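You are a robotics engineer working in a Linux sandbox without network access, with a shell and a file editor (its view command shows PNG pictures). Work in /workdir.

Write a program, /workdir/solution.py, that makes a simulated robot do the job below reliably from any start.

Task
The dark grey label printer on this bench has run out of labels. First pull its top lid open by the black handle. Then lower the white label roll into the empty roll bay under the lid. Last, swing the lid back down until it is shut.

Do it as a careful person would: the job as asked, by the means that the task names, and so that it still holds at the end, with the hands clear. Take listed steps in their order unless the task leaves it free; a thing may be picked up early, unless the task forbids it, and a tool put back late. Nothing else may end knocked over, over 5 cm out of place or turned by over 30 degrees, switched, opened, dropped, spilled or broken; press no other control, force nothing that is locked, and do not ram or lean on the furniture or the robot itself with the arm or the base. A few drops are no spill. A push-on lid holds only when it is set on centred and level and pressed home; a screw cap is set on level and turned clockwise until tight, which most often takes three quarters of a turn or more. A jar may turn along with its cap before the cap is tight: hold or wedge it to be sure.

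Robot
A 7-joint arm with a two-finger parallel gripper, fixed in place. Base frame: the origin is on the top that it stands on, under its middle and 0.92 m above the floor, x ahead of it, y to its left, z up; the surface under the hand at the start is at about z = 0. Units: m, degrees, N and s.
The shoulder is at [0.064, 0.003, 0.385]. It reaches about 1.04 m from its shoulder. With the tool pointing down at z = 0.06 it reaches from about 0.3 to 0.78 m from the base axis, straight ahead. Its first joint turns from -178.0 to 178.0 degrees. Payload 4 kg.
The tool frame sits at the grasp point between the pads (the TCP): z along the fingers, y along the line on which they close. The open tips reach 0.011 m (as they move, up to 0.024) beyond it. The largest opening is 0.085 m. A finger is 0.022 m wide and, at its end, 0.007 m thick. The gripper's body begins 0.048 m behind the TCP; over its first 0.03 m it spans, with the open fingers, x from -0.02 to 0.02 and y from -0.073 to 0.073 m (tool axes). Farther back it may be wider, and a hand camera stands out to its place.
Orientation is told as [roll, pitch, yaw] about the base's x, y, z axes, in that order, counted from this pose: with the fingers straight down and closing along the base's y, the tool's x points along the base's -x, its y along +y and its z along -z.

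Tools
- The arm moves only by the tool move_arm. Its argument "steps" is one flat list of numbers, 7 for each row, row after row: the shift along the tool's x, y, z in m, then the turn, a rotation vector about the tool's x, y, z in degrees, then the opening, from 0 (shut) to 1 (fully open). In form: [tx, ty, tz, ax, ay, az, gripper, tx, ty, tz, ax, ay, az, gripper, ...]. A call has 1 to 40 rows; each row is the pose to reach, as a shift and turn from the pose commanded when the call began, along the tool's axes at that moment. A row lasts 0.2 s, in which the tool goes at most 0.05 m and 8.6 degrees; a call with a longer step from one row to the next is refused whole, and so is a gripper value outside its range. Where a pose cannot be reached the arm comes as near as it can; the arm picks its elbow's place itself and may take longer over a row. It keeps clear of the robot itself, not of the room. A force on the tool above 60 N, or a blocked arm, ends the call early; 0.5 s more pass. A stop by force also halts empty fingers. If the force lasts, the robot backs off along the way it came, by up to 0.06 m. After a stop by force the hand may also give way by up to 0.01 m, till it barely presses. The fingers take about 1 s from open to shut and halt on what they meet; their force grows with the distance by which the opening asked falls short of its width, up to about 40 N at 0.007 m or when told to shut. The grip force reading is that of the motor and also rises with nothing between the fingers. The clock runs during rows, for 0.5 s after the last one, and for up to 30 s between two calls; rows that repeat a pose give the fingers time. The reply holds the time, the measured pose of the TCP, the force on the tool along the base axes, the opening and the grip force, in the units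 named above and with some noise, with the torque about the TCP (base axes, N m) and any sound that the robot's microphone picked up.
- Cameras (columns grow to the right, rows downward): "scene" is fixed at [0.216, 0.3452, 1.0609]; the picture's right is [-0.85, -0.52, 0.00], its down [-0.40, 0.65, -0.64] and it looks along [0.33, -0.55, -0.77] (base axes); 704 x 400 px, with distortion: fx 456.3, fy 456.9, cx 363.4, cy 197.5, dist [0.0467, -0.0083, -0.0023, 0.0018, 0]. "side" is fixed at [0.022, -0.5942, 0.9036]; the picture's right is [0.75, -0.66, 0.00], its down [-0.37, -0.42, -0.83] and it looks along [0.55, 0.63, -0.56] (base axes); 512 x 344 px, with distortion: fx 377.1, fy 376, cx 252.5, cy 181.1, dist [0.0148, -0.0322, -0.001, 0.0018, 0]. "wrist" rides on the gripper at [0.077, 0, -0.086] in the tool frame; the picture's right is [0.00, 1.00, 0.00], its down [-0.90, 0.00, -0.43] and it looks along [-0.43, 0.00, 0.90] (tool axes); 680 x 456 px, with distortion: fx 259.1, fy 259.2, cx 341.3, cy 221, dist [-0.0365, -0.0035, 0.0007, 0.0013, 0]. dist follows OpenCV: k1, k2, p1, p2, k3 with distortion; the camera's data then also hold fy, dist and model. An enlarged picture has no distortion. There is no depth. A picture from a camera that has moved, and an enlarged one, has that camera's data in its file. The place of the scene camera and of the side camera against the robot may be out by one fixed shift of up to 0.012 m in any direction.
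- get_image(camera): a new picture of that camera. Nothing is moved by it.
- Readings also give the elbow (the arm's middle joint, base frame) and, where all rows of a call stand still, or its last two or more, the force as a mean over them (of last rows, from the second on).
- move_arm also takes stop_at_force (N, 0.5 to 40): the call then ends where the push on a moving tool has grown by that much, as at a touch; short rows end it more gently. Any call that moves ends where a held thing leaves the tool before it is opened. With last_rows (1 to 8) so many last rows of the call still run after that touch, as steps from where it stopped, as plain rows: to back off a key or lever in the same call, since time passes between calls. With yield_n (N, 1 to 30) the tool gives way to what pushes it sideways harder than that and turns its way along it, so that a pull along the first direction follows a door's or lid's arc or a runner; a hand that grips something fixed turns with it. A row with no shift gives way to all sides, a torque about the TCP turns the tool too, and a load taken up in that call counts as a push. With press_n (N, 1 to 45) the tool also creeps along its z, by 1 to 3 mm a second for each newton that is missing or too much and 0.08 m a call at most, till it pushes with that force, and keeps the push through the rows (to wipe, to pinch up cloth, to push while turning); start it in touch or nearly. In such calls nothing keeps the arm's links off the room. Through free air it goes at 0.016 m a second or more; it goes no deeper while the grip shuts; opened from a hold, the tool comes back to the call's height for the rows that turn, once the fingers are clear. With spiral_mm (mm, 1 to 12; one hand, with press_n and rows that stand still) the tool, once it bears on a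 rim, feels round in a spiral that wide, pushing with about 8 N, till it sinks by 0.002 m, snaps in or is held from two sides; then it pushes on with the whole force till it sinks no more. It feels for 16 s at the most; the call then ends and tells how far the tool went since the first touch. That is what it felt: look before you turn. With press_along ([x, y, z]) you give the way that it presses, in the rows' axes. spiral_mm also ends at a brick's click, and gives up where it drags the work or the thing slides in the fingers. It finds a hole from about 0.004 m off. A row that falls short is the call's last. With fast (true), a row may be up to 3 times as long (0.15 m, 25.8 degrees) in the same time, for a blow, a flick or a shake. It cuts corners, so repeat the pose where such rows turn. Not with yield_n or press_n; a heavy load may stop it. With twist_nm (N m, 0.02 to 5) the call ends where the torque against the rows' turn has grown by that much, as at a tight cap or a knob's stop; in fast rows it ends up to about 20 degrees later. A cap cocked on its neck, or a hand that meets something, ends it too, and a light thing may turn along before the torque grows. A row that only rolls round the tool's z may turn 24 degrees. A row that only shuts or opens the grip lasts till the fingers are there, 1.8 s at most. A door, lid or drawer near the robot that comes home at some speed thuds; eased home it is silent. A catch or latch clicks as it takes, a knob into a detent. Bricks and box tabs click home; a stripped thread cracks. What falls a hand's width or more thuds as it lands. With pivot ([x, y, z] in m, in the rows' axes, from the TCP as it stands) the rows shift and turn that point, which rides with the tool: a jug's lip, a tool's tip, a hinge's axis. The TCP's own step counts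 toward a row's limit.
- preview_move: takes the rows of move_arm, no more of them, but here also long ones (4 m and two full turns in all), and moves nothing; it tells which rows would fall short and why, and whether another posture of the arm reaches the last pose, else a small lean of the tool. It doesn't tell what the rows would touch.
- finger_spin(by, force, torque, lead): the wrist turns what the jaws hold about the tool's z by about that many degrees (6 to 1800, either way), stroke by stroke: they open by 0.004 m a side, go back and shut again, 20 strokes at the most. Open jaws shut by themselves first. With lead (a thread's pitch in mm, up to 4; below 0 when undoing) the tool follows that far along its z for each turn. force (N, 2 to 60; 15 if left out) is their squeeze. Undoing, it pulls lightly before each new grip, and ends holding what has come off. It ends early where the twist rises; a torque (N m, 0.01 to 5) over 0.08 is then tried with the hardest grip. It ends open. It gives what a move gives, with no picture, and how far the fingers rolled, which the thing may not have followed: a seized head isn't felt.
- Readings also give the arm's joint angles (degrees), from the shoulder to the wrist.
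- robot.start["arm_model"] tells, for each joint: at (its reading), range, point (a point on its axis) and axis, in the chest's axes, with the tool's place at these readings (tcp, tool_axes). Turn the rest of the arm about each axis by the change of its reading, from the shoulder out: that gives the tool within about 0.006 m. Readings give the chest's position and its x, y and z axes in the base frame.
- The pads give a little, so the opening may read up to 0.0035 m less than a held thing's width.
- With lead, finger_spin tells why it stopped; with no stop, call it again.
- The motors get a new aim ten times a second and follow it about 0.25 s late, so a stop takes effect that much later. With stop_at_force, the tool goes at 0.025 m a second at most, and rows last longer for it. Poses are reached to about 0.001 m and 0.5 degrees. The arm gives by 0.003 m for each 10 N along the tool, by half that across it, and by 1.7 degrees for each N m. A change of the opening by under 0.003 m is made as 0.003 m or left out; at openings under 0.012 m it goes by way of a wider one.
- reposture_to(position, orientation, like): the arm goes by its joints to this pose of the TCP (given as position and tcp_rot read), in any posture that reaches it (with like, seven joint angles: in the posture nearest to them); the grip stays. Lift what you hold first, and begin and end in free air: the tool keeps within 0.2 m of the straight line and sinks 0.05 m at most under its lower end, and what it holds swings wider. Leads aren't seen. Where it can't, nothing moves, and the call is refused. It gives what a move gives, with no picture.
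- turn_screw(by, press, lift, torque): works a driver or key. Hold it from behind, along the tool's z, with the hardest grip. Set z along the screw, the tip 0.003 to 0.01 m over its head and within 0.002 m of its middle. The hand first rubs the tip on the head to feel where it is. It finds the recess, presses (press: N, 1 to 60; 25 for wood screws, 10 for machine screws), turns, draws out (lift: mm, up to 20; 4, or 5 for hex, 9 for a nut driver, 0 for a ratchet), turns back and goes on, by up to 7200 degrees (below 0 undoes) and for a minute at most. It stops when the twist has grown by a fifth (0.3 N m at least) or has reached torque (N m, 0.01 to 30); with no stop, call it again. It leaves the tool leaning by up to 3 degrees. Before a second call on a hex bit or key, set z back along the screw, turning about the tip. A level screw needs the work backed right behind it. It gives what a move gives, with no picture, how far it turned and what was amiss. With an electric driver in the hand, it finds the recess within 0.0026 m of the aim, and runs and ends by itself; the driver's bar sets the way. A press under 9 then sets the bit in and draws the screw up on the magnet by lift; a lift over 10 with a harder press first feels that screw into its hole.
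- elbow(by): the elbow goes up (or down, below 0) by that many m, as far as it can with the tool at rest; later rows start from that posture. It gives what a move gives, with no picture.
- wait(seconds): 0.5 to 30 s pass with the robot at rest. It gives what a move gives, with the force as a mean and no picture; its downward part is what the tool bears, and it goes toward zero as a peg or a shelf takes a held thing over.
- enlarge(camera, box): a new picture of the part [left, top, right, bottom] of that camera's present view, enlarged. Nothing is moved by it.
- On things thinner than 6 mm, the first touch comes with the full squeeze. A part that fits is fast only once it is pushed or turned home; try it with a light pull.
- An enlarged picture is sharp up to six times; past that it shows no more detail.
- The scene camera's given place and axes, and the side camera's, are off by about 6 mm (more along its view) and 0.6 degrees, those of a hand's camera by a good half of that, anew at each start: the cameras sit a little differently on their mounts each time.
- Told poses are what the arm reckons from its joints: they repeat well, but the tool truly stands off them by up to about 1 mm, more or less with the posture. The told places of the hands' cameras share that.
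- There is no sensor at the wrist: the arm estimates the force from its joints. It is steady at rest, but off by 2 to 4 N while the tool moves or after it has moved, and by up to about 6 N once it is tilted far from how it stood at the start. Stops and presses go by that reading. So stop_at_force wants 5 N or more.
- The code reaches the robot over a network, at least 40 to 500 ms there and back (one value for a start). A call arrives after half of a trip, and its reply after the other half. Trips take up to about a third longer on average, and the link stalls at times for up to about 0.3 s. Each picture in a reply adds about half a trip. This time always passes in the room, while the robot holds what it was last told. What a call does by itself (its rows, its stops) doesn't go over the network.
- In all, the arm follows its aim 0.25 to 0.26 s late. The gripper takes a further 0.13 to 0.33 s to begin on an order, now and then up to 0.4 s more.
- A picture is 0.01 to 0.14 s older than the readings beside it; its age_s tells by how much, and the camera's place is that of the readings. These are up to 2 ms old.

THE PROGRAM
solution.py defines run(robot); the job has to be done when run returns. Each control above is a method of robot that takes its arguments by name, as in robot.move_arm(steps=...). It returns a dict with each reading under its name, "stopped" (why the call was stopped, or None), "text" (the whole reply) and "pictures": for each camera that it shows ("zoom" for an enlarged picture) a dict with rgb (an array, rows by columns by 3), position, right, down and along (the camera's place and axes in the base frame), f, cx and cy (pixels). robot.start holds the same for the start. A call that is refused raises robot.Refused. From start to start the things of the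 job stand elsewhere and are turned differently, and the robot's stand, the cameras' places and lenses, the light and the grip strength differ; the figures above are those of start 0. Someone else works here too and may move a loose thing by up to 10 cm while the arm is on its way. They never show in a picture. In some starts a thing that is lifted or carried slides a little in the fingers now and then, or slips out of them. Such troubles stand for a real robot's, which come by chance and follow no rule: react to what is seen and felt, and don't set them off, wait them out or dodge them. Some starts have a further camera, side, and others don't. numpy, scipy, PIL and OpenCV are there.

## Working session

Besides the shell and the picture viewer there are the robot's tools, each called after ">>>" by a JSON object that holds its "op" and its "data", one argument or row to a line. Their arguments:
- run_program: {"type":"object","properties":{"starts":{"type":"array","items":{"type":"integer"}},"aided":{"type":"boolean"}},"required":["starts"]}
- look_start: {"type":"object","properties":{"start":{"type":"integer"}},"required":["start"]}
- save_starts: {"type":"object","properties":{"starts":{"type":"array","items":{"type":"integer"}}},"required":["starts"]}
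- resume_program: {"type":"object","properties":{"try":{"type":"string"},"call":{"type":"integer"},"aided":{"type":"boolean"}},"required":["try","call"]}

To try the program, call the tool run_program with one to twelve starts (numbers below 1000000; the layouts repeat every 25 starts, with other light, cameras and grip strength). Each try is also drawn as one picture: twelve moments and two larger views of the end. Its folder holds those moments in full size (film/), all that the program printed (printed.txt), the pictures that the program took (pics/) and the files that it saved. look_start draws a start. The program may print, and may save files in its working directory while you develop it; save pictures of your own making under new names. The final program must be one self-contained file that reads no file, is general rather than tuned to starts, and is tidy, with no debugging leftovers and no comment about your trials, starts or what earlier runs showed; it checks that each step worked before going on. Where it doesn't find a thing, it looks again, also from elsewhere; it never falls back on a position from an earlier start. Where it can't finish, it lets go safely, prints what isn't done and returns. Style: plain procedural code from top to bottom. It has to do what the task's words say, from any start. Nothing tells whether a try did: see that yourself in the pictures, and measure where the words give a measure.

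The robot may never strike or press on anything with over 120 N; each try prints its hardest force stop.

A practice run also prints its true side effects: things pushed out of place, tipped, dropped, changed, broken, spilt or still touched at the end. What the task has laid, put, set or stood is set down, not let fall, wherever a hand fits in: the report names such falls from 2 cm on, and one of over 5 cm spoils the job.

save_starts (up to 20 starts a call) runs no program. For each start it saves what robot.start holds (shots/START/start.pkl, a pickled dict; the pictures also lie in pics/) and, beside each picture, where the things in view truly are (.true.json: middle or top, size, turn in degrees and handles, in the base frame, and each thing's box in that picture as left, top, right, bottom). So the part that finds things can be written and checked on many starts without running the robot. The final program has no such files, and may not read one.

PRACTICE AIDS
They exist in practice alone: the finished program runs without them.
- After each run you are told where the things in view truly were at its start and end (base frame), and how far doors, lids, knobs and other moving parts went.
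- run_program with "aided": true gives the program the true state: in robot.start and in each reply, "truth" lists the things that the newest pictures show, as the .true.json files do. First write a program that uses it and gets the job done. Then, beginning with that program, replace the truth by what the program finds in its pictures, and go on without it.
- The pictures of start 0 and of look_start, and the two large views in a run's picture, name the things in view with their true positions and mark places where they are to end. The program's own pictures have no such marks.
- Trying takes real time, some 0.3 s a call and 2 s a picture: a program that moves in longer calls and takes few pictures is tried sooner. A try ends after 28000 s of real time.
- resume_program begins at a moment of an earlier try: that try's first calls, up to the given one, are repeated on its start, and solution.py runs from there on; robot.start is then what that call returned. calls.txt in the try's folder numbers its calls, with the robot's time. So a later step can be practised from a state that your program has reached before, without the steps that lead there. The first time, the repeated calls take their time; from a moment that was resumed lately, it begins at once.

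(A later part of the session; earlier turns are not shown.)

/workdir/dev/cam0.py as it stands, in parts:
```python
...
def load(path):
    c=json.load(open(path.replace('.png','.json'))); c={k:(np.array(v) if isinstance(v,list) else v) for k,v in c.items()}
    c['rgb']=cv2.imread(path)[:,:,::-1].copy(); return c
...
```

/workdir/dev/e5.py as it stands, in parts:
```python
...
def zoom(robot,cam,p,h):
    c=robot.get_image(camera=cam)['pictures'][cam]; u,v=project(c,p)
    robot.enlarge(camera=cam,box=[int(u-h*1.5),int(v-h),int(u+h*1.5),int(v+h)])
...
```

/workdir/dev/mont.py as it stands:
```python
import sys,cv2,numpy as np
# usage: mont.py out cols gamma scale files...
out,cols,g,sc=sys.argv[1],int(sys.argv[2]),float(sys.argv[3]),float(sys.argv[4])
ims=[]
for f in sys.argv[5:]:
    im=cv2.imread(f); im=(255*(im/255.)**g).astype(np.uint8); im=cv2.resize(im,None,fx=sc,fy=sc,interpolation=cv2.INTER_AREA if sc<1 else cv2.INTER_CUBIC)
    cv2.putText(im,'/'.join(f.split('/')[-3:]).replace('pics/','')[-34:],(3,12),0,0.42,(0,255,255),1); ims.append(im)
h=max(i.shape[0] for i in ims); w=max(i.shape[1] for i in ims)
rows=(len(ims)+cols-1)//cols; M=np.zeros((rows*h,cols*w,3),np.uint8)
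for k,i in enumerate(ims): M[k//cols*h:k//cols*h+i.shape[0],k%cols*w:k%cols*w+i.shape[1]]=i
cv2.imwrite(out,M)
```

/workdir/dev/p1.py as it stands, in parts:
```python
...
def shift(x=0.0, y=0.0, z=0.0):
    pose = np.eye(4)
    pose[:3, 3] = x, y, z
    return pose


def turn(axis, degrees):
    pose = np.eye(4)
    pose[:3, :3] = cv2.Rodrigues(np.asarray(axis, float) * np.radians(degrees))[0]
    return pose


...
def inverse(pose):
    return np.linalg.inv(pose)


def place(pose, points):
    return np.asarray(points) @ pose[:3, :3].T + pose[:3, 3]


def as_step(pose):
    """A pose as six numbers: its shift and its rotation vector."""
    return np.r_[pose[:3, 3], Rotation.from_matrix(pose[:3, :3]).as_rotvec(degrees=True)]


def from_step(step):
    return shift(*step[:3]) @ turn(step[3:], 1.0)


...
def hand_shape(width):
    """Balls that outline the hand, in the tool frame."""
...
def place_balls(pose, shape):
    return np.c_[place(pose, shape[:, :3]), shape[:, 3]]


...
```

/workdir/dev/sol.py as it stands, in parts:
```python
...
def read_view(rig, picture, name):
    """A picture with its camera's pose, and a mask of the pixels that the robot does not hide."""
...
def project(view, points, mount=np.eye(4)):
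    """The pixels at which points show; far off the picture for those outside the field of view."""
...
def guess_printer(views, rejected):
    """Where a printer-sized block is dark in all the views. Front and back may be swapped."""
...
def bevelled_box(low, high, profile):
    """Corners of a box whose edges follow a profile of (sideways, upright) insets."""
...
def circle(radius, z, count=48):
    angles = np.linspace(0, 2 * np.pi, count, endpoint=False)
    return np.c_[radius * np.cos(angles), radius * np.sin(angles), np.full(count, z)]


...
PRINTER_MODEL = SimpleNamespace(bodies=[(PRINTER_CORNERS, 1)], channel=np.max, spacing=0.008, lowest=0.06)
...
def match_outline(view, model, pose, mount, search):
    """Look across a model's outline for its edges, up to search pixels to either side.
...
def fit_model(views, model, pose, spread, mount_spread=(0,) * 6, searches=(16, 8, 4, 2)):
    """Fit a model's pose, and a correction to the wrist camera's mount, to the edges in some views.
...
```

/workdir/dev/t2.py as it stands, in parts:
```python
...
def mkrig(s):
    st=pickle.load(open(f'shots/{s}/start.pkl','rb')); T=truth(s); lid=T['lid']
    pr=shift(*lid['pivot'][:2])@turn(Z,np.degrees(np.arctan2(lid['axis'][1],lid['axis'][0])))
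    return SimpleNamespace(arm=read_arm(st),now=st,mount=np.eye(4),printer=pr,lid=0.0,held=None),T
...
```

>>> {"op": "run_program", "data": {
  "starts": [0],
  "aided": true
}}

```text
start 0: the program ran to its end; ended at 206 s after 95 calls; force stops 0; side effects: none; picture: runs/009_start0/film.png
truly, at the start (base frame, m): invoice label printer lid middle [0.65, -0.08, 0.261], turned to -0.0 degrees (shut 0.0, open 100.0); label roll middle [0.423, -0.077, 0.052], turned 135.0 degrees
truly, at the end (base frame, m): invoice label printer lid middle [0.65, -0.08, 0.261], turned to -0.0 degrees (shut 0.0, open 100.0); label roll middle [0.423, -0.077, 0.052], turned 135.0 degrees
truly, parts that move: invoice label printer lid turns from 0 (shut) to 100 (open) degrees: -0 at the start, -0 to -0 on the way, -0 at the end; invoice label printer print button slides from 0 (shut) to 4 (open) mm: -0 at the start, -0 to -0 on the way, -0 at the end; invoice label printer power switch turns from 0 (shut) to 90 (open) degrees: -0 at the start, -0 to -0 on the way, -0 at the end
 11.2, 123.4] F[0.3, -0.2, -0.8] op0.0851/0.0 q[-95, 6, 5, 58, -1, 101, 42]
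69 repost t151.8 p[-0.1963, -0.2571, 0.6948] r[-0.2, 20.1, 44.9] F[-0.7, -0.3, -1.5] op0.0851/0.1 q[-117, -1, 18, 56, 0, 105, 0]
71 get_im {'taken': ''}
72 get_im {'taken': ''}
73 get_im {'taken': ''}
# find_route -> ([ 45.   0.   0.  55.   0. 105.   0.])
74 repost t155.9 p[0.0615, -0.363, 0.6951] r[0.4, 20.1, 90.0] F[-1.3, -1.1, -0.8] op0.0851/0.2 q[-91, 0, -1, 55, 1, 105, 0]
75 repost t159.2 p[0.3178, -0.2558, 0.6953] r[-0.1, 20.2, 135.0] F[-0.6, -0.5, -0.3] op0.0851/0.1 q[-65, 0, -20, 55, 0, 105, 0]
76 repost t163.0 p[0.4231, 0.0015, 0.6947] r[0.3, 20.0, 179.9] F[-1.6, -0.9, -1.9] op0.0851/0.0 q[-38, 1, -40, 54, 2, 105, -1]
77 repost t167.3 p[0.3163, 0.2576, 0.6951] r[0.0, 19.9, -135.1] F[-1.4, -0.7, -1.4] op0.0851/0.1 q[8, 1, -38, 54, 1, 105, -1]
79 get_im {'taken': ''}
80 get_im {'taken': ''}
81 get_im {'taken': ''}
# find_route -> ([  13.527   25.004    0.      41.891   -0.007  113.107 -113.523])
82 repost t177.0 p[0.5137, 0.1109, 0.5804] r[-0.2, 0.1, 79.9] F[-1.3, -0.2, -1.6] op0.0851/0.0 q[13, 25, -2, 42, 1, 113, -114]
84 get_im {'taken': ''}
# find_route -> ([ 12.816  15.463   0.     74.511  -0.007  90.028 -22.809])
85 repost t183.6 p[0.4757, 0.0959, 0.4812] r[0.1, 0.1, 170.0] F[0.0, -1.1, -0.5] op0.0851/0.0 q[12, 15, -1, 74, 0, 90, -23]
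87 get_im {'taken': ''}
# find_route -> ([  7.96   19.926   0.     57.3    -0.007 102.776  72.045])
88 repost t190.3 p[0.5054, 0.0641, 0.5402] r[0.2, 0.1, -99.9] F[-0.4, -0.1, -1.5] op0.0851/0.0 q[6, 20, -2, 58, 1, 102, 72]
90 get_im {'taken': ''}
# find_route -> ([  9.438  25.769   0.     66.574  -0.006  87.659 160.568])
91 repost t196.7 p[0.5497, 0.0826, 0.4414] r[0.1, 0.2, -10.2] F[-1.4, -1.6, -0.1] op0.0851/0.1 q[7, 26, -4, 66, 2, 88, 159]
93 get_im {'taken': ''}
# fit_model -> (pose[ 0.6709  0.0812 -0.0001  0.      0.     87.5299], pose[-0.0358  0.0121 -0.0063  0.1205  6.9078  0.0334], 0.107)
# fit_model -> (pose[  0.2634   0.0967  -0.0001  -0.      -0.     -92.5951], pose[-0.0376  0.0057 -0.0002  0.1277  7.57    0.0261], 0.100)
# handle_contrast -> -0.019
# handle_contrast -> 0.185
# find_route -> ([ 90.   0.   0.  55.   0. 105.   0.])
94 repost t206.1 p[0.3488, 0.3435, 0.5777] r[9.8, 1.6, -50.1] F[-1.5, -0.6, -1.6] op0.0851/0.1 q[48, 13, -3, 61, 1, 96, 79]
95 reposture_to REFUSED it found no way there; nothing moved
Stopped: the printer was not found. Not done: find the printer, open the lid, put the roll in the bay, shut the lid.
```

```bash
cd /workdir; head -60 runs/009_start0/printed.txt | cut -c1-220; ls runs/009_start0/pics | head -50
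```

```text
TRUE {'name': 'invoice label printer lid', 'centre': [0.65, -0.08, 0.261], 'axis': [1.0, 0.0, 0.0], 'pivot': [0.65, -0.22, 0.27]}
TRUE {'name': 'label roll', 'centre': [0.423, -0.077, 0.052]}
# find_route -> ([  19.784   30.064   50.      41.599  -28.299  104.04  -166.476])
1 repost t6.4 p[0.3815, 0.0868, 0.6837] r[9.4, 7.4, -120.7] F[-0.6, -1.4, -1.2] op0.0851/0.0 q[90, 0, 76, 55, 1, 113, 45] TRUE lid -0.0 TRUE roll ([0.423, -0.077, 0.052], 0)
2 repost t12.5 p[0.4752, 0.095, 0.6642] r[-12.1, 9.5, 119.2] F[-2.6, -1.3, -1.5] op0.0851/0.0 q[55, 15, 62, 48, -13, 108, -61]
3 repost t18.5 p[0.6062, -0.0, 0.5775] r[0.1, -11.7, 0.1] F[-1.2, 0.4, -1.3] op0.0851/0.0 q[20, 30, 51, 41, -29, 105, -166]
5 get_im {'taken': ''}
# find_route -> ([  3.251  44.507   0.     25.862  -0.005 109.629 -93.247])
6 repost t22.4 p[0.628, 0.0258, 0.5192] r[-4.0, -1.1, 46.5] F[-1.1, -1.2, -0.5] op0.0851/0.1 q[12, 38, 26, 34, -15, 107, -130]
7 repost t24.9 p[0.6505, 0.0343, 0.4806] r[0.0, 0.0, 89.8] F[-1.5, -1.9, -0.3] op0.0851/0.0 q[3, 45, 0, 26, 0, 110, -94]
9 get_im {'taken': ''}
# find_route -> ([-0.193 18.364  0.    62.966 -0.046 86.664  0.198])
10 repost t31.7 p[0.5678, 0.0006, 0.5286] r[0.1, 12.0, 179.9] F[-1.5, 0.5, -1.7] op0.0851/0.0 q[-2, 18, -3, 63, 1, 87, -1]
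12 get_im {'taken': ''}
# find_route -> ([-4.081 42.002  0.    38.228 -0.005 99.765 94.085])
13 repost t38.4 p[0.6496, -0.0408, 0.4409] r[0.1, 0.1, -90.0] F[-2.0, -0.9, -1.7] op0.0851/0.0 q[-4, 42, 0, 39, 0, 99, 94]
15 get_im {'taken': ''}
# fit_model -> (pose[ 0.636  -0.213  -0.0021  0.      0.     -3.4491], pose[ 0.0022 -0.0014  0.0085 -0.2256 -1.0912  3.5946], 0.690)
# fit_model -> (pose[  0.6793   0.2031  -0.0035   0.       0.     171.5921], pose[ 0.0055  0.0004  0.0109  0.1004 -3.2723  8.1356], 0.644)
# handle_contrast -> 0.267
# handle_contrast -> -0.008
16 get_im {'taken': ''}
17 get_im {'taken': ''}
19 get_im {'taken': ''}
# find_route -> ([  0.   0.   0.  55.   0. 105.   0.])
20 repost t45.6 p[0.5547, -0.0157, 0.5921] r[7.4, 7.0, -134.6] F[-1.5, -1.2, -0.5] op0.0851/0.1 q[-2, 21, 0, 47, 0, 102, 47]
21 repost t48.7 p[0.4232, 0.0014, 0.6953] r[-0.2, 20.0, 179.9] F[-1.4, 0.3, -2.2] op0.0851/0.1 q[3, 0, 3, 55, 0, 105, 0]
23 get_im {'taken': ''}
24 get_im {'taken': ''}
25 get_im {'taken': ''}
# find_route -> ([ 13.503  30.826   0.     33.931  -0.168 103.245 166.447])
26 repost t55.9 p[0.5255, 0.0592, 0.6506] r[16.0, 1.8, -89.6] F[-1.3, -0.9, 0.3] op0.0851/0.0 q[6, 15, -2, 45, 1, 104, 83]
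27 repost t60.8 p[0.6082, 0.1337, 0.5777] r[3.1, -11.7, -0.2] F[-1.1, 0.5, -0.2] op0.0851/0.1 q[12, 31, -3, 34, 2, 103, 166]
29 get_im {'taken': ''}
# find_route -> ([  17.912   27.861    0.      57.757    0.759   82.407 -107.931])
30 repost t67.5 p[0.6122, 0.1496, 0.5469] r[11.8, 2.7, -89.5] F[-2.1, -1.8, -1.1] op0.0851/0.1 q[14, 30, -3, 42, 2, 96, 74]
31 repost t72.8 p[0.6116, 0.1632, 0.5122] r[-3.0, 11.5, 179.7] F[-2.1, -0.3, -1.0] op0.0851/0.1 q[17, 29, 1, 50, 0, 89, -16]
32 repost t78.2 p[0.6077, 0.1741, 0.4782] r[-11.4, -3.0, 90.5] F[-1.5, -0.5, -1.8] op0.0851/0.1 q[18, 28, 1, 57, 0, 83, -107]
34 get_im {'taken': ''}
# find_route -> ([ 14.89   21.364   0.     58.544   0.124  88.082 -14.877])
35 repost t84.8 p[0.5693, 0.1369, 0.5291] r[-2.8, 11.5, 179.7] F[-2.1, 1.3, -1.4] op0.0851/0.0 q[15, 22, 0, 58, 0, 88, -15]
37 get_im {'taken': ''}
# find_route -> ([ 10.362  43.921   0.     34.537  -0.005 101.532  79.642])
38 repost t91.5 p[0.6503, 0.1093, 0.4414] r[0.3, 0.1, -90.2] F[-0.8, -1.0, 0.1] op0.0851/0.0 q[10, 44, -1, 35, 1, 101, 79]
40 get_im {'taken': ''}
# fit_model -> (pose[ 0.6336 -0.0283 -0.0102  0.      0.     -5.1704], pose[ 0.0068  0.0045  0.0153  0.9116 -2.1855  4.5367], 0.336)
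# fit_model -> (pose[  0.6701   0.387   -0.0108   0.       0.     175.1119], pose[ 0.0075  0.0059  0.0168  1.1662 -2.2238  4.2501], 0.339)
# handle_contrast -> -0.179
# handle_contrast -> 0.004
# find_route -> ([-45.   0.   0.  55.   0. 105.   0.])
41 repost t97.9 p[0.5374, -0.1473, 0.5947] r[6.6, 7.8, -157.2] F[-2.0, -0.1, -2.1] op0.0851/0.1 q[-18, 22, -1, 45, 0, 103, 40]
42 repost t100.7 p[0.3176, -0.2557, 0.6952] r[0.0, 20.2, 135.0] F[-1.0, -0.5, -1.5] op0.0851/0.1 q[-39, 0, 6, 55, 0, 105, 0]
44 get_im {'taken': ''}
45 get_im {'taken': ''}
46 get_im {'taken': ''}
# find_route -> ([-90.   0.   0.  55.   0. 105.   0.])
47 repost t103.9 p[0.1996, -0.3352, 0.6949] r[0.1, 20.1, 112.6] F[-0.2, -0.5, -0.4] op0.0851/0.0 q[-50, -1, 18, 56, 0, 105, 0]
48 repost t106.4 p[0.0605, -0.3629, 0.6949] r[0.0, 20.0, 90.1] F[-1.3, -0.8, -1.5] op0.0851/0.0 q[-60, -1, 30, 56, 1, 105, 0]
50 get_im {'taken': ''}
51 get_im {'taken': ''}
000_scene.json
000_scene.png
000_side.json
000_side.png
000_wrist.json
000_wrist.png
008_wrist.json
008_wrist.png
013_wrist.json
013_wrist.png
017_wrist.json
017_wrist.png
021_wrist.json
021_wrist.png
022_scene.json
022_scene.png
023_side.json
023_side.png
025_wrist.json
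025_wrist.png
030_wrist.json
030_wrist.png
031_scene.json
031_scene.png
032_side.json
032_side.png
038_wrist.json
038_wrist.png
046_wrist.json
046_wrist.png
050_wrist.json
050_wrist.png
054_wrist.json
054_wrist.png
059_wrist.json
059_wrist.png
060_scene.json
060_scene.png
061_side.json
061_side.png
066_wrist.json
066_wrist.png
067_scene.json
067_scene.png
068_side.json
068_side.png
073_wrist.json
073_wrist.png
077_wrist.json
077_wrist.png
```

```bash
cd /workdir; cat runs/009_start0/pics/008_wrist.json; echo; cat > dev/ov.py <<'E'
import sys,json; sys.path.insert(0,'dev')
from t2 import *
from PIL import Image
np.set_printoptions(precision=4,suppress=True,linewidth=160)
def lview(png,mount=np.eye(4)):
    j=json.load(open(png[:-4]+'.json'))
    pic=dict(j); pic['rgb']=np.array(Image.open(png).convert('RGB'))
    pose=shift(*pic['position']); pose[:3,:3]=Rotation.from_matrix(np.c_[pic['right'],pic['down'],pic['along']]).as_matrix()
    lens=np.array([[pic['f'],0,pic['cx']],[0,pic.get('fy',pic['f']),pic['cy']],[0,0,1]])
    v=SimpleNamespace(rgb=np.asarray(pic['rgb'],np.float32),pose=pose@mount,lens=lens,wrist=True,distortion=np.array(pic.get('dist',np.zeros(5)),float))
    hid=np.zeros(v.rgb.shape[:2],np.float32); hid[int(0.72*len(hid)):]=1; v.free=1-hid
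    return v
def draw(v,model,pose,mount=np.eye(4),search=4,sc=2,gamma=0.6):
    im=(255*(v.rgb/255)**gamma).astype(np.uint8); im=cv2.resize(im,None,fx=sc,fy=sc,interpolation=cv2.INTER_CUBIC)
    pts,ac,ed,c=match_outline(v,model,pose,mount,search)
    px=project(v,place(pose,pts),mount)
    for p,e,k in zip(px,ed,c):
        cv2.circle(im,tuple(((p+0.5)*sc).astype(int)),1,(0,255,0),-1)
        cv2.circle(im,tuple(((e+0.5)*sc).astype(int)),1,(255,0,0) if k>8 else (0,0,255),-1)
    return im
def grid(ims,cols,out):
    while len(ims)%cols: ims.append(np.zeros_like(ims[0]))
    Image.fromarray(np.vstack([np.hstack(ims[i:i+cols]) for i in range(0,len(ims),cols)])).save(out)
E
cat > dev/t5.py <<'E'
from ov import *
rig,T=mkrig(0)
vs=[lview(f'runs/009_start0/pics/{n:03d}_wrist.png') for n in (8,13,17,21)]
grid([draw(v,PRINTER_MODEL,rig.printer,search=8,sc=1) for v in vs],2,'pics/a.png')
E
cd /workdir; PYTHONPATH=dev python3 dev/t5.py
```

```text
{"position": [0.5132, -0.0003, 0.6467], "right": [-0.002, 1.0, -0.0005], "down": [0.7953, 0.0019, 0.6062], "along": [0.6062, 0.0008, -0.7953], "f": 259.1, "cx": 341.3, "cy": 221.0, "fy": 259.2, "dist": [-0.0365, -0.0035, 0.0007, 0.0013, 0], "model": "radial", "age_s": 0.1}Traceback (most recent call last):
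  File "/workdir/dev/t5.py", line 1, in <module>
    from ov import *
  File "/workdir/dev/ov.py", line 2, in <module>
    from t2 import *
  File "/workdir/dev/t2.py", line 2, in <module>
    from sol import *
  File "/workdir/dev/sol.py", line 10, in <module>
    import cv2
ModuleNotFoundError: No module named 'cv2'
```

View /workdir/pics/a.png

```text
The path /workdir/pics/a.png does not exist. Please provide a valid path.
```

```bash
cd /workdir; python3 dev/t5.py
```

```text
(no output)
```

View /workdir/pics/a.png

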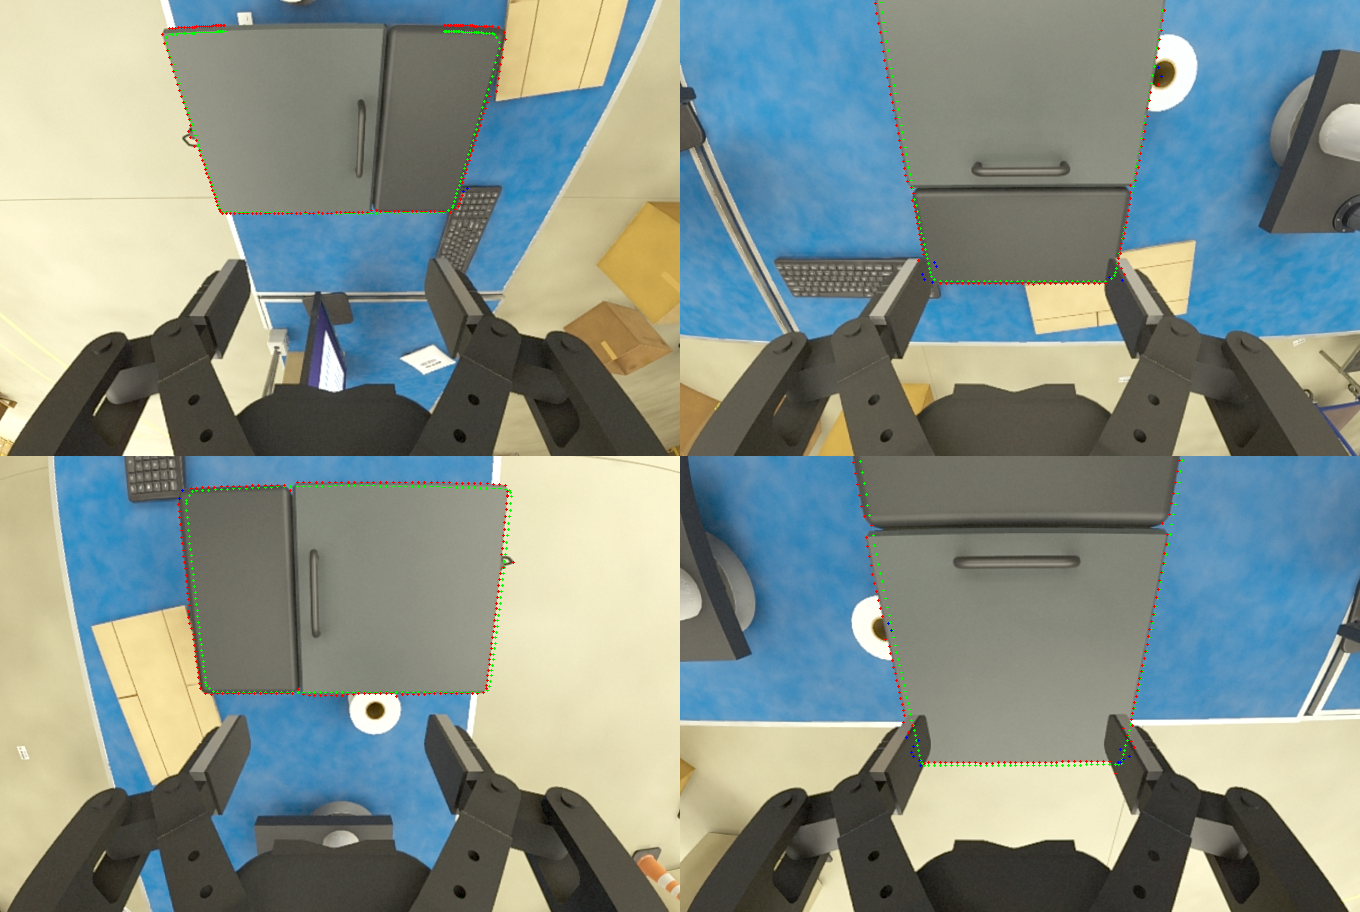

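```bash
cd /workdir; cat > dev/t5.py <<'E'
from ov import *
rig,T=mkrig(0); true=rig.printer
views=[read_view(rig,p,n) for n,p in rig.now['pictures'].items()]
g=guess_printer(views,[]); print(as_step(g))
vs=[lview(f'runs/009_start0/pics/{n:03d}_wrist.png') for n in (8,13,17,21)]
for e in (g,g@shift(y=0.42)@turn(Z,180),true):
  for k in range(1,6):
    p,m,s=fit_model(vs,PRINTER_MODEL,e,(0.02, 0.02, 0.001, 0, 0, 5), (0.004,) * 3 + (0.4,) * 3,(30, 16, 8, 4, 2)[:k]); print(k,as_step(p),as_step(m),s)
grid([draw(v,PRINTER_MODEL,g,search=30,sc=1) for v in vs],2,'pics/a.png')
E
python3 dev/t5.py
```

```text
[ 0.65 -0.21  0.    0.    0.    0.  ]
1 [ 0.6521 -0.216  -0.0036  0.      0.      0.9156] [ 0.0037  0.0032  0.0123  0.6044  0.2167 -0.8313] 0.573170731707317
2 [ 0.6441 -0.2148 -0.002   0.      0.     -1.2485] [ 0.0034  0.0019  0.0093  0.2538 -0.5225  1.3402] 0.6852173913043478
3 [ 0.6428 -0.2147 -0.0021  0.      0.     -1.6032] [ 0.0031  0.0006  0.0087  0.05   -0.6036  1.709 ] 0.6956521739130435
4 [ 0.6382 -0.2139 -0.0023  0.      0.     -2.85  ] [ 0.0031 -0.0007  0.0087 -0.1155 -1.0206  2.926 ] 0.7008695652173913
5 [ 0.6363 -0.2131 -0.0023  0.      0.     -3.3956] [ 0.0023 -0.0012  0.0088 -0.1762 -1.0882  3.5269] 0.6631944444444444
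1 [  0.6519   0.2024  -0.0026   0.       0.     179.1161] [ 0.0042  0.0031  0.0112  0.4929 -0.4968  0.9123] 0.46956521739130436
2 [  0.6618   0.2032  -0.0023   0.       0.     176.3559] [ 0.0042  0.0016  0.0094  0.1988 -1.4439  3.6035] 0.5878260869565217
3 [  0.6637   0.2033  -0.0021   0.       0.     175.8441] [ 0.0041  0.0005  0.0088  0.0222 -1.6198  4.1435] 0.6180555555555556
4 [  0.673    0.2035  -0.0029   0.       0.     173.3061] [ 0.0049  0.0009  0.0101  0.1338 -2.5991  6.5481] 0.6121739130434782
5 [  0.679    0.2032  -0.0038   0.       0.     171.7002] [ 0.0055  0.0008  0.0113  0.1643 -3.2414  8.0305] 0.6191304347826087
1 [ 0.6508 -0.2157 -0.004   0.      0.      0.5709] [ 0.0031  0.0038  0.0129  0.7131  0.156  -0.4744] 0.5662020905923345
2 [ 0.644  -0.2148 -0.0021  0.      0.     -1.2843] [ 0.0034  0.0019  0.0094  0.2679 -0.5389  1.3799] 0.688695652173913
3 [ 0.6429 -0.2147 -0.0021  0.      0.     -1.5831] [ 0.0031  0.0005  0.0087  0.0488 -0.5962  1.6894] 0.6956521739130435
4 [ 0.6383 -0.2139 -0.0023  0.      0.     -2.8465] [ 0.0031 -0.0007  0.0087 -0.1224 -1.0181  2.9231] 0.7008695652173913
5 [ 0.6362 -0.2131 -0.0023  0.      0.     -3.4074] [ 0.0023 -0.0012  0.0089 -0.1743 -1.0928  3.5388] 0.6649305555555556
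```

View /workdir/pics/a.png

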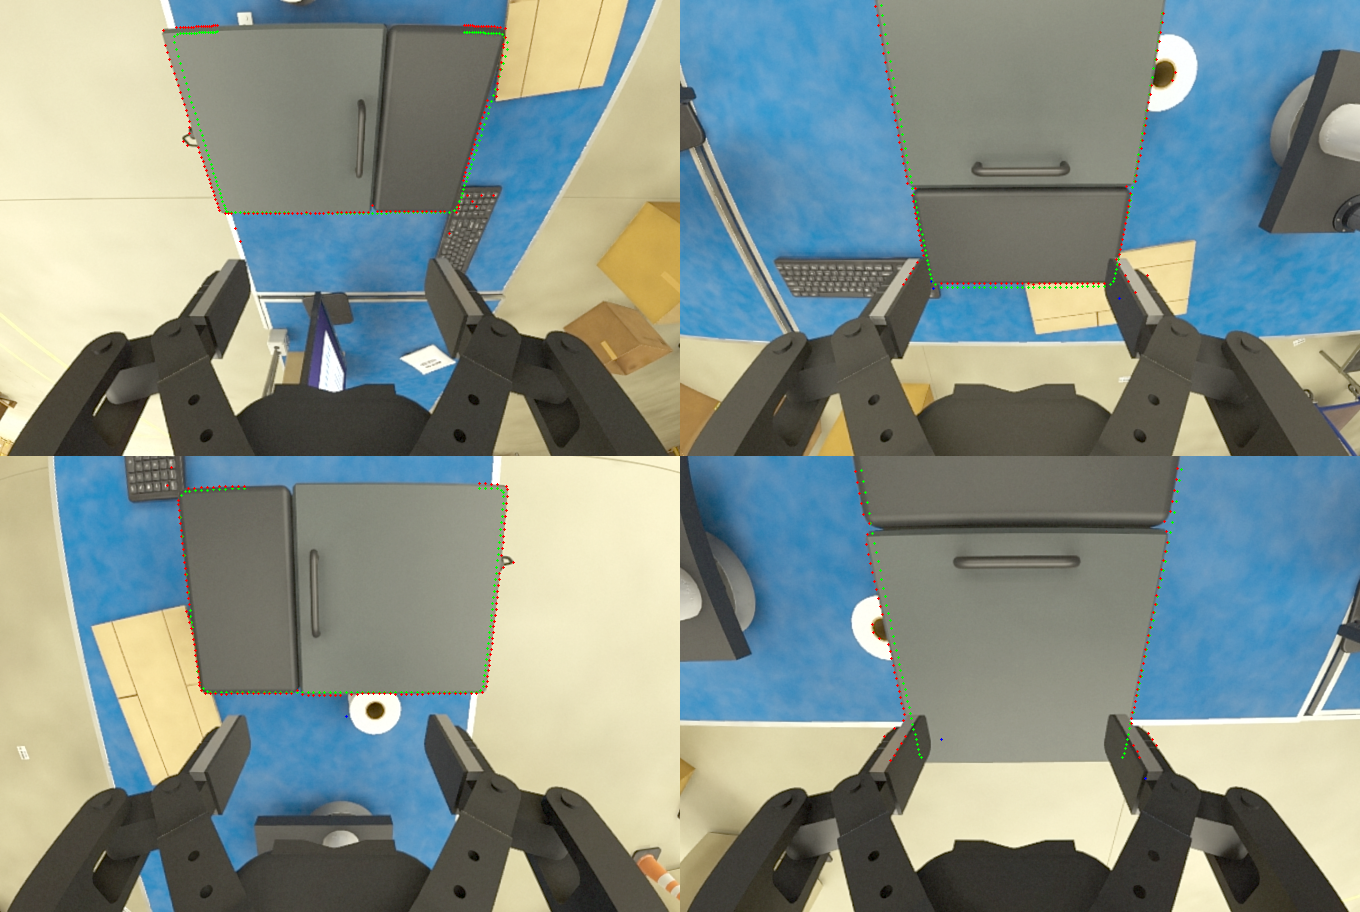

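```bash
cd /workdir; ls runs/009_start0/pics/*wrist.png | wc -l; python3 dev/mont.py pics/a.png 5 0.7 0.42 runs/009_start0/pics/*wrist.png
```

```text
23
```

View /workdir/pics/a.png

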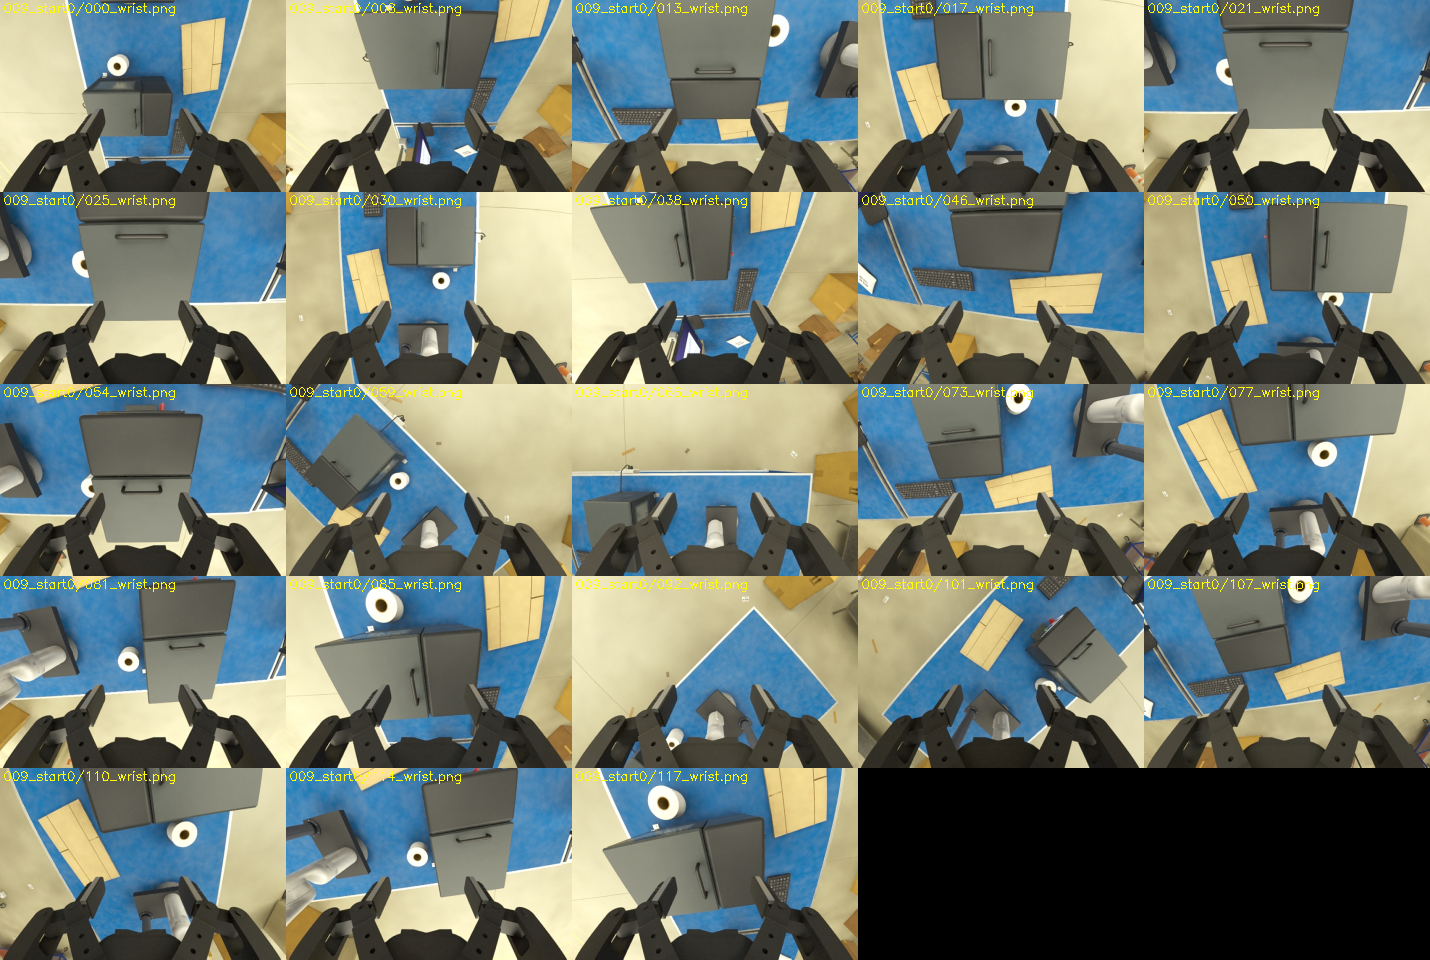

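```bash
cd /workdir; cat > dev/t6.py <<'E'
from ov import *
import glob
rig,T=mkrig(0); true=rig.printer
files=[f for f in sorted(glob.glob('runs/009_start0/pics/*wrist.png')) if f[-13:-10] not in ('066','092','025')]
vs=[lview(f) for f in files]
hand=hand_shape(0.085)
for v in vs:
    cam=shift(0.077,0,-0.086); cam[:3,:3]=Rotation.from_matrix(np.c_[[0,1,0],[-0.9,0,-0.43],[-0.43,0,0.9]]).as_matrix()
    sh=place_balls(v.pose@inverse(cam),hand); hid=(1-v.free).astype(np.uint8)
    for px,d,r in zip(project(v,sh[:,:3]),place(inverse(v.pose),sh[:,:3])[:,2],sh[:,3]):
        if d>r+0.02 and abs(px).max()<2000: cv2.circle(hid,(int(px[0]),int(px[1])),int(259*(r+0.005)/d)+1,1,-1)
    v.free=1-hid.astype(np.float32)
names='lidw lidrear lidbev frontw fronty fronttop round bodyw bodyrear fy0'.split()
p0=np.array([0.135,0,0.005,0.135,0.42,0.27,0.012,0.135,0,0.28])
def corners(p):
    lidw,lidrear,bev,fw,fy,ft,rd,bw,br,fy0=p
    return np.vstack([bevelled_box((-lidw,lidrear,0.252),(lidw,0.277,0.27),[(bev,0),(0,bev)]),
      bevelled_box((-fw,0.28,0),(fw,fy,ft),[rd*(1-np.array([np.sin(a),np.cos(a)])) for a in np.linspace(0,np.pi/2,5)]),[(-bw,br,0),(bw,br,0)]])
def resid(v,ed,p,m):
    local=place(inverse(v.pose@m)@true,corners(p)); flat=local[:,:2]/local[:,2:]
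    ring=flat[cv2.convexHull(flat.astype(np.float32),returnPoints=False).ravel()]
    d=np.roll(ring,-1,0)-ring; n=np.c_[d[:,1],-d[:,0]]; n/=np.linalg.norm(n,axis=1,keepdims=True)
    return ((ed[:,None]-ring[None])*n[None]).sum(2).max(1)*259
x=np.r_[p0,np.zeros(6)]; sc=np.r_[np.full(10,0.01),np.full(3,0.004),np.full(3,0.4)]; x0=x.copy()
for search in (8,5,3,3):
    model=SimpleNamespace(bodies=[(corners(x[:10]),1)],channel=np.max,spacing=0.005,lowest=0.04)
    eds=[]
    for v in vs:
        pts,ac,ed,c=match_outline(v,model,true,from_step(x[10:]),search); ed=ed[c>10]
        eds.append(cv2.undistortPoints(ed.reshape(-1,1,2),v.lens,v.distortion).reshape(-1,2))
    f=lambda s: np.concatenate([resid(v,e,(x0+s*sc)[:10],from_step((x0+s*sc)[10:])) for v,e in zip(vs,eds)]+[0.3*s])
    r=least_squares(f,(x-x0)/sc,loss='cauchy',f_scale=search/5,diff_step=None); x=x0+r.x*sc
    print(dict(zip(names,x[:10].round(4).tolist())),x[10:],np.median(abs(r.fun)),(abs(r.fun)<1).mean())
model=SimpleNamespace(bodies=[(corners(x[:10]),1)],channel=np.max,spacing=0.008,lowest=0.0)
grid([draw(vs[i],model,true,from_step(x[10:]),search=3,sc=1) for i in (0,1,3,5,6,9)],2,'pics/a.png')
E
python3 dev/t6.py
```

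```text
{'lidw': 0.1409, 'lidrear': -0.0034, 'lidbev': 0.009, 'frontw': 0.1407, 'fronty': 0.4318, 'fronttop': 0.264, 'round': 0.0124, 'bodyw': 0.1436, 'bodyrear': 0.0031, 'fy0': 0.28} [ 0.0025  0.0017 -0.0017 -0.0848  0.077   0.1198] 0.4716423727750167 0.7504244482173175
{'lidw': 0.1407, 'lidrear': -0.003, 'lidbev': 0.0085, 'frontw': 0.1411, 'fronty': 0.4339, 'fronttop': 0.2622, 'round': 0.0127, 'bodyw': 0.1428, 'bodyrear': 0.0036, 'fy0': 0.28} [ 0.0031  0.0016 -0.0017 -0.1136  0.0485  0.0542] 0.47479268153065707 0.7105746523222252
{'lidw': 0.1407, 'lidrear': -0.0031, 'lidbev': 0.009, 'frontw': 0.141, 'fronty': 0.4335, 'fronttop': 0.2621, 'round': 0.0123, 'bodyw': 0.1428, 'bodyrear': 0.0038, 'fy0': 0.28} [ 0.0031  0.0013 -0.0015 -0.1325  0.0469  0.0613] 0.45873734971151686 0.7130890052356021
{'lidw': 0.1407, 'lidrear': -0.0031, 'lidbev': 0.0089, 'frontw': 0.141, 'fronty': 0.4333, 'fronttop': 0.262, 'round': 0.0119, 'bodyw': 0.1428, 'bodyrear': 0.004, 'fy0': 0.28} [ 0.0032  0.0013 -0.0016 -0.1378  0.0453  0.0588] 0.4510407633771707 0.7148090005232862
```

View /workdir/pics/a.png

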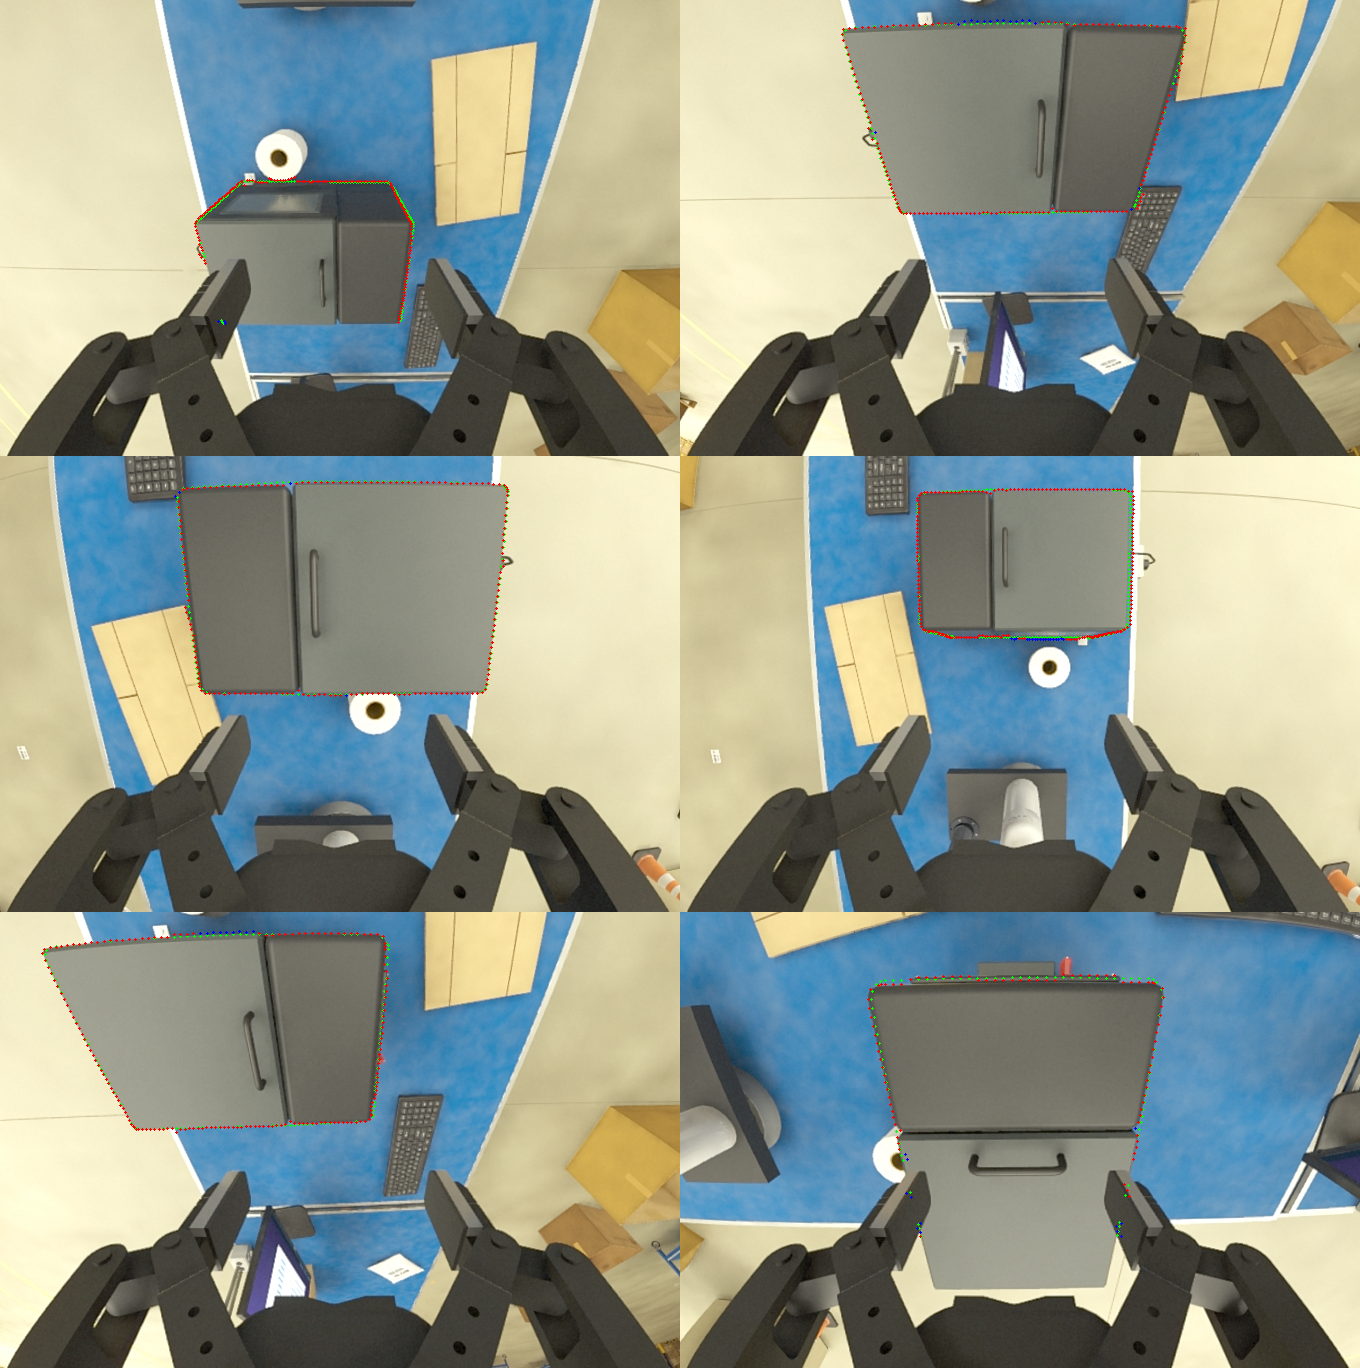

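```bash
cd /workdir; cat shots/0/pics/000_scene.true.json; echo; cat shots/3/pics/000_wrist.true.json; ls runs/*/pics | head -150 | tr '\n' ' '
```

```text
{"time_s": 0.0, "things": [{"name": "invoice label printer lid", "centre": [0.65, -0.08, 0.261], "handles": [[0.65, 0.03, 0.3]], "moves": "turns", "axis": [1.0, 0.0, 0.0], "pivot": [0.65, -0.22, 0.27], "now": -0.0, "shut_open": [0.0, 100.0], "box": [200, 160, 380, 306]}, {"name": "label roll", "centre": [0.423, -0.077, 0.052], "size": [0.11, 0.11, 0.104], "yaw": 135.0, "tilt": 0, "foot_top_z": [0.0, 0.104], "box": [356, 288, 405, 352]}]}
{"time_s": 0.0, "things": [{"name": "invoice label printer lid", "centre": [0.445, 0.304, 0.261], "handles": [[0.368, 0.226, 0.3]], "moves": "turns", "axis": [-0.71, 0.71, 0.0], "pivot": [0.545, 0.403, 0.27], "now": -0.0, "shut_open": [0.0, 100.0], "box": [314, 94, 516, 287]}, {"name": "label roll", "centre": [0.685, 0.15, 0.052], "size": [0.11, 0.11, 0.104], "yaw": -170.0, "tilt": 0, "foot_top_z": [0.0, 0.104], "box": [317, 228, 356, 278]}]}runs/002_start0/pics: 000_scene.json 000_scene.png 000_side.json 000_side.png 000_wrist.json 000_wrist.png 002_wrist.json 002_wrist.png 004_wrist.json 004_wrist.png 005_zoom.json 005_zoom.png 010_wrist.json 010_wrist.png 012_side.json 012_side.png 015_side.json 015_side.png 017_side.json 017_side.png 019_side.json 019_side.png 023_scene.json 023_scene.png 024_wrist.json 024_wrist.png  runs/003_start0/pics: 000_scene.json 000_scene.png 000_side.json 000_side.png 000_wrist.json 000_wrist.png 006_wrist.json 006_wrist.png 017_wrist.json 017_wrist.png 018_zoom.json 018_zoom.png 023_wrist.json 023_wrist.png  runs/004_start0/pics: 026_wrist.json 026_wrist.png 028_wrist.json 028_wrist.png 030_wrist.json 030_wrist.png 033_wrist.json 033_wrist.png 034_zoom.json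 034_zoom.png 037_wrist.json 037_wrist.png 038_scene.json 038_scene.png  runs/005_start0/pics: 040_side.json 040_side.png 041_zoom.json 041_zoom.png 044_side.json 044_side.png 045_zoom.json 045_zoom.png 048_wrist.json 048_wrist.png 051_wrist.json 051_wrist.png 055_wrist.json 055_wrist.png 056_side.json 056_side.png  runs/006_start0/pics: 059_wrist.json 059_wrist.png 063_wrist.json 063_wrist.png 064_scene.json 064_scene.png 065_zoom.json 065_zoom.png 069_wrist.json 069_wrist.png  runs/007_start0/pics: 000_scene.json 000_scene.png 000_side.json 000_side.png 000_wrist.json 000_wrist.png 023_wrist.json 023_wrist.png 038_wrist.json 038_wrist.png 047_wrist.json 047_wrist.png 056_wrist.json 056_wrist.png 073_wrist.json 073_wrist.png  runs/008_start0/pics: 000_scene.json 000_scene.png 000_side.json 000_side.png 000_wrist.json 000_wrist.png 001_scene.json 001_scene.png 002_side.json 002_side.png 004_wrist.json 004_wrist.png  runs/009_start0/pics: 000_scene.json 000_scene.png 000_side.json 000_side.png 000_wrist.json 000_wrist.png 008_wrist.json 008_wrist.png 013_wrist.json 013_wrist.png 017_wrist.json 017_wrist.png 021_wrist.json 021_wrist.png 022_scene.json 022_scene.png 023_side.json 023_side.png 025_wrist.json 025_wrist.png 030_wrist.json 030_wrist.png 031_scene.json 031_scene.png 032_side.json 032_side.png 038_wrist.json 
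```

```bash
cd /workdir; cat > solution.py <<'E'
def run(robot):
    robot.enlarge(camera='scene',box=[130,150,400,390])
    robot.enlarge(camera='wrist',box=[180,160,440,340])
    robot.enlarge(camera='side',box=[180,140,400,300])
E
python3 dev/mont.py pics/a.png 2 0.6 1 start0/pics/000_scene.png start0/pics/000_side.png
```

```text
(no output)
```

>>> {"op": "run_program", "data": {
  "starts": [0],
  "aided": true
}}

```text
start 0: the program ran to its end; ended at 0 s after 3 calls; force stops 0; side effects: none; picture: runs/010_start0/film.png
truly, at the start (base frame, m): invoice label printer lid middle [0.65, -0.08, 0.261], turned to -0.0 degrees (shut 0.0, open 100.0); label roll middle [0.423, -0.077, 0.052], turned 135.0 degrees
truly, at the end (base frame, m): invoice label printer lid middle [0.65, -0.08, 0.261], turned to -0.0 degrees (shut 0.0, open 100.0); label roll middle [0.423, -0.077, 0.052], turned 135.0 degrees
truly, parts that move: invoice label printer lid turns from 0 (shut) to 100 (open) degrees: -0 at the start, -0 to -0 on the way, -0 at the end
```

```bash
cd /workdir; ls runs/010_start0/pics; python3 - <<'E'
from PIL import Image
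import numpy as np,glob
ims=[Image.open(f).convert('RGB') for f in sorted(glob.glob('runs/010_start0/pics/*zoom.png'))]
print([i.size for i in ims])
W=sum(i.width for i in ims[:2]); H=max(i.height for i in ims[:2])+ims[2].height
o=Image.new('RGB',(W,H)); o.paste(ims[0],(0,0)); o.paste(ims[1],(ims[0].width,0)); o.paste(ims[2],(0,H-ims[2].height))
Image.fromarray((255*(np.array(o)/255)**0.6).astype('uint8')).save('pics/a.png')
E
```

```text
000_scene.json
000_scene.png
000_side.json
000_side.png
000_wrist.json
000_wrist.png
001_zoom.json
001_zoom.png
002_zoom.json
002_zoom.png
003_zoom.json
003_zoom.png
[(704, 397), (680, 455), (512, 346)]
```

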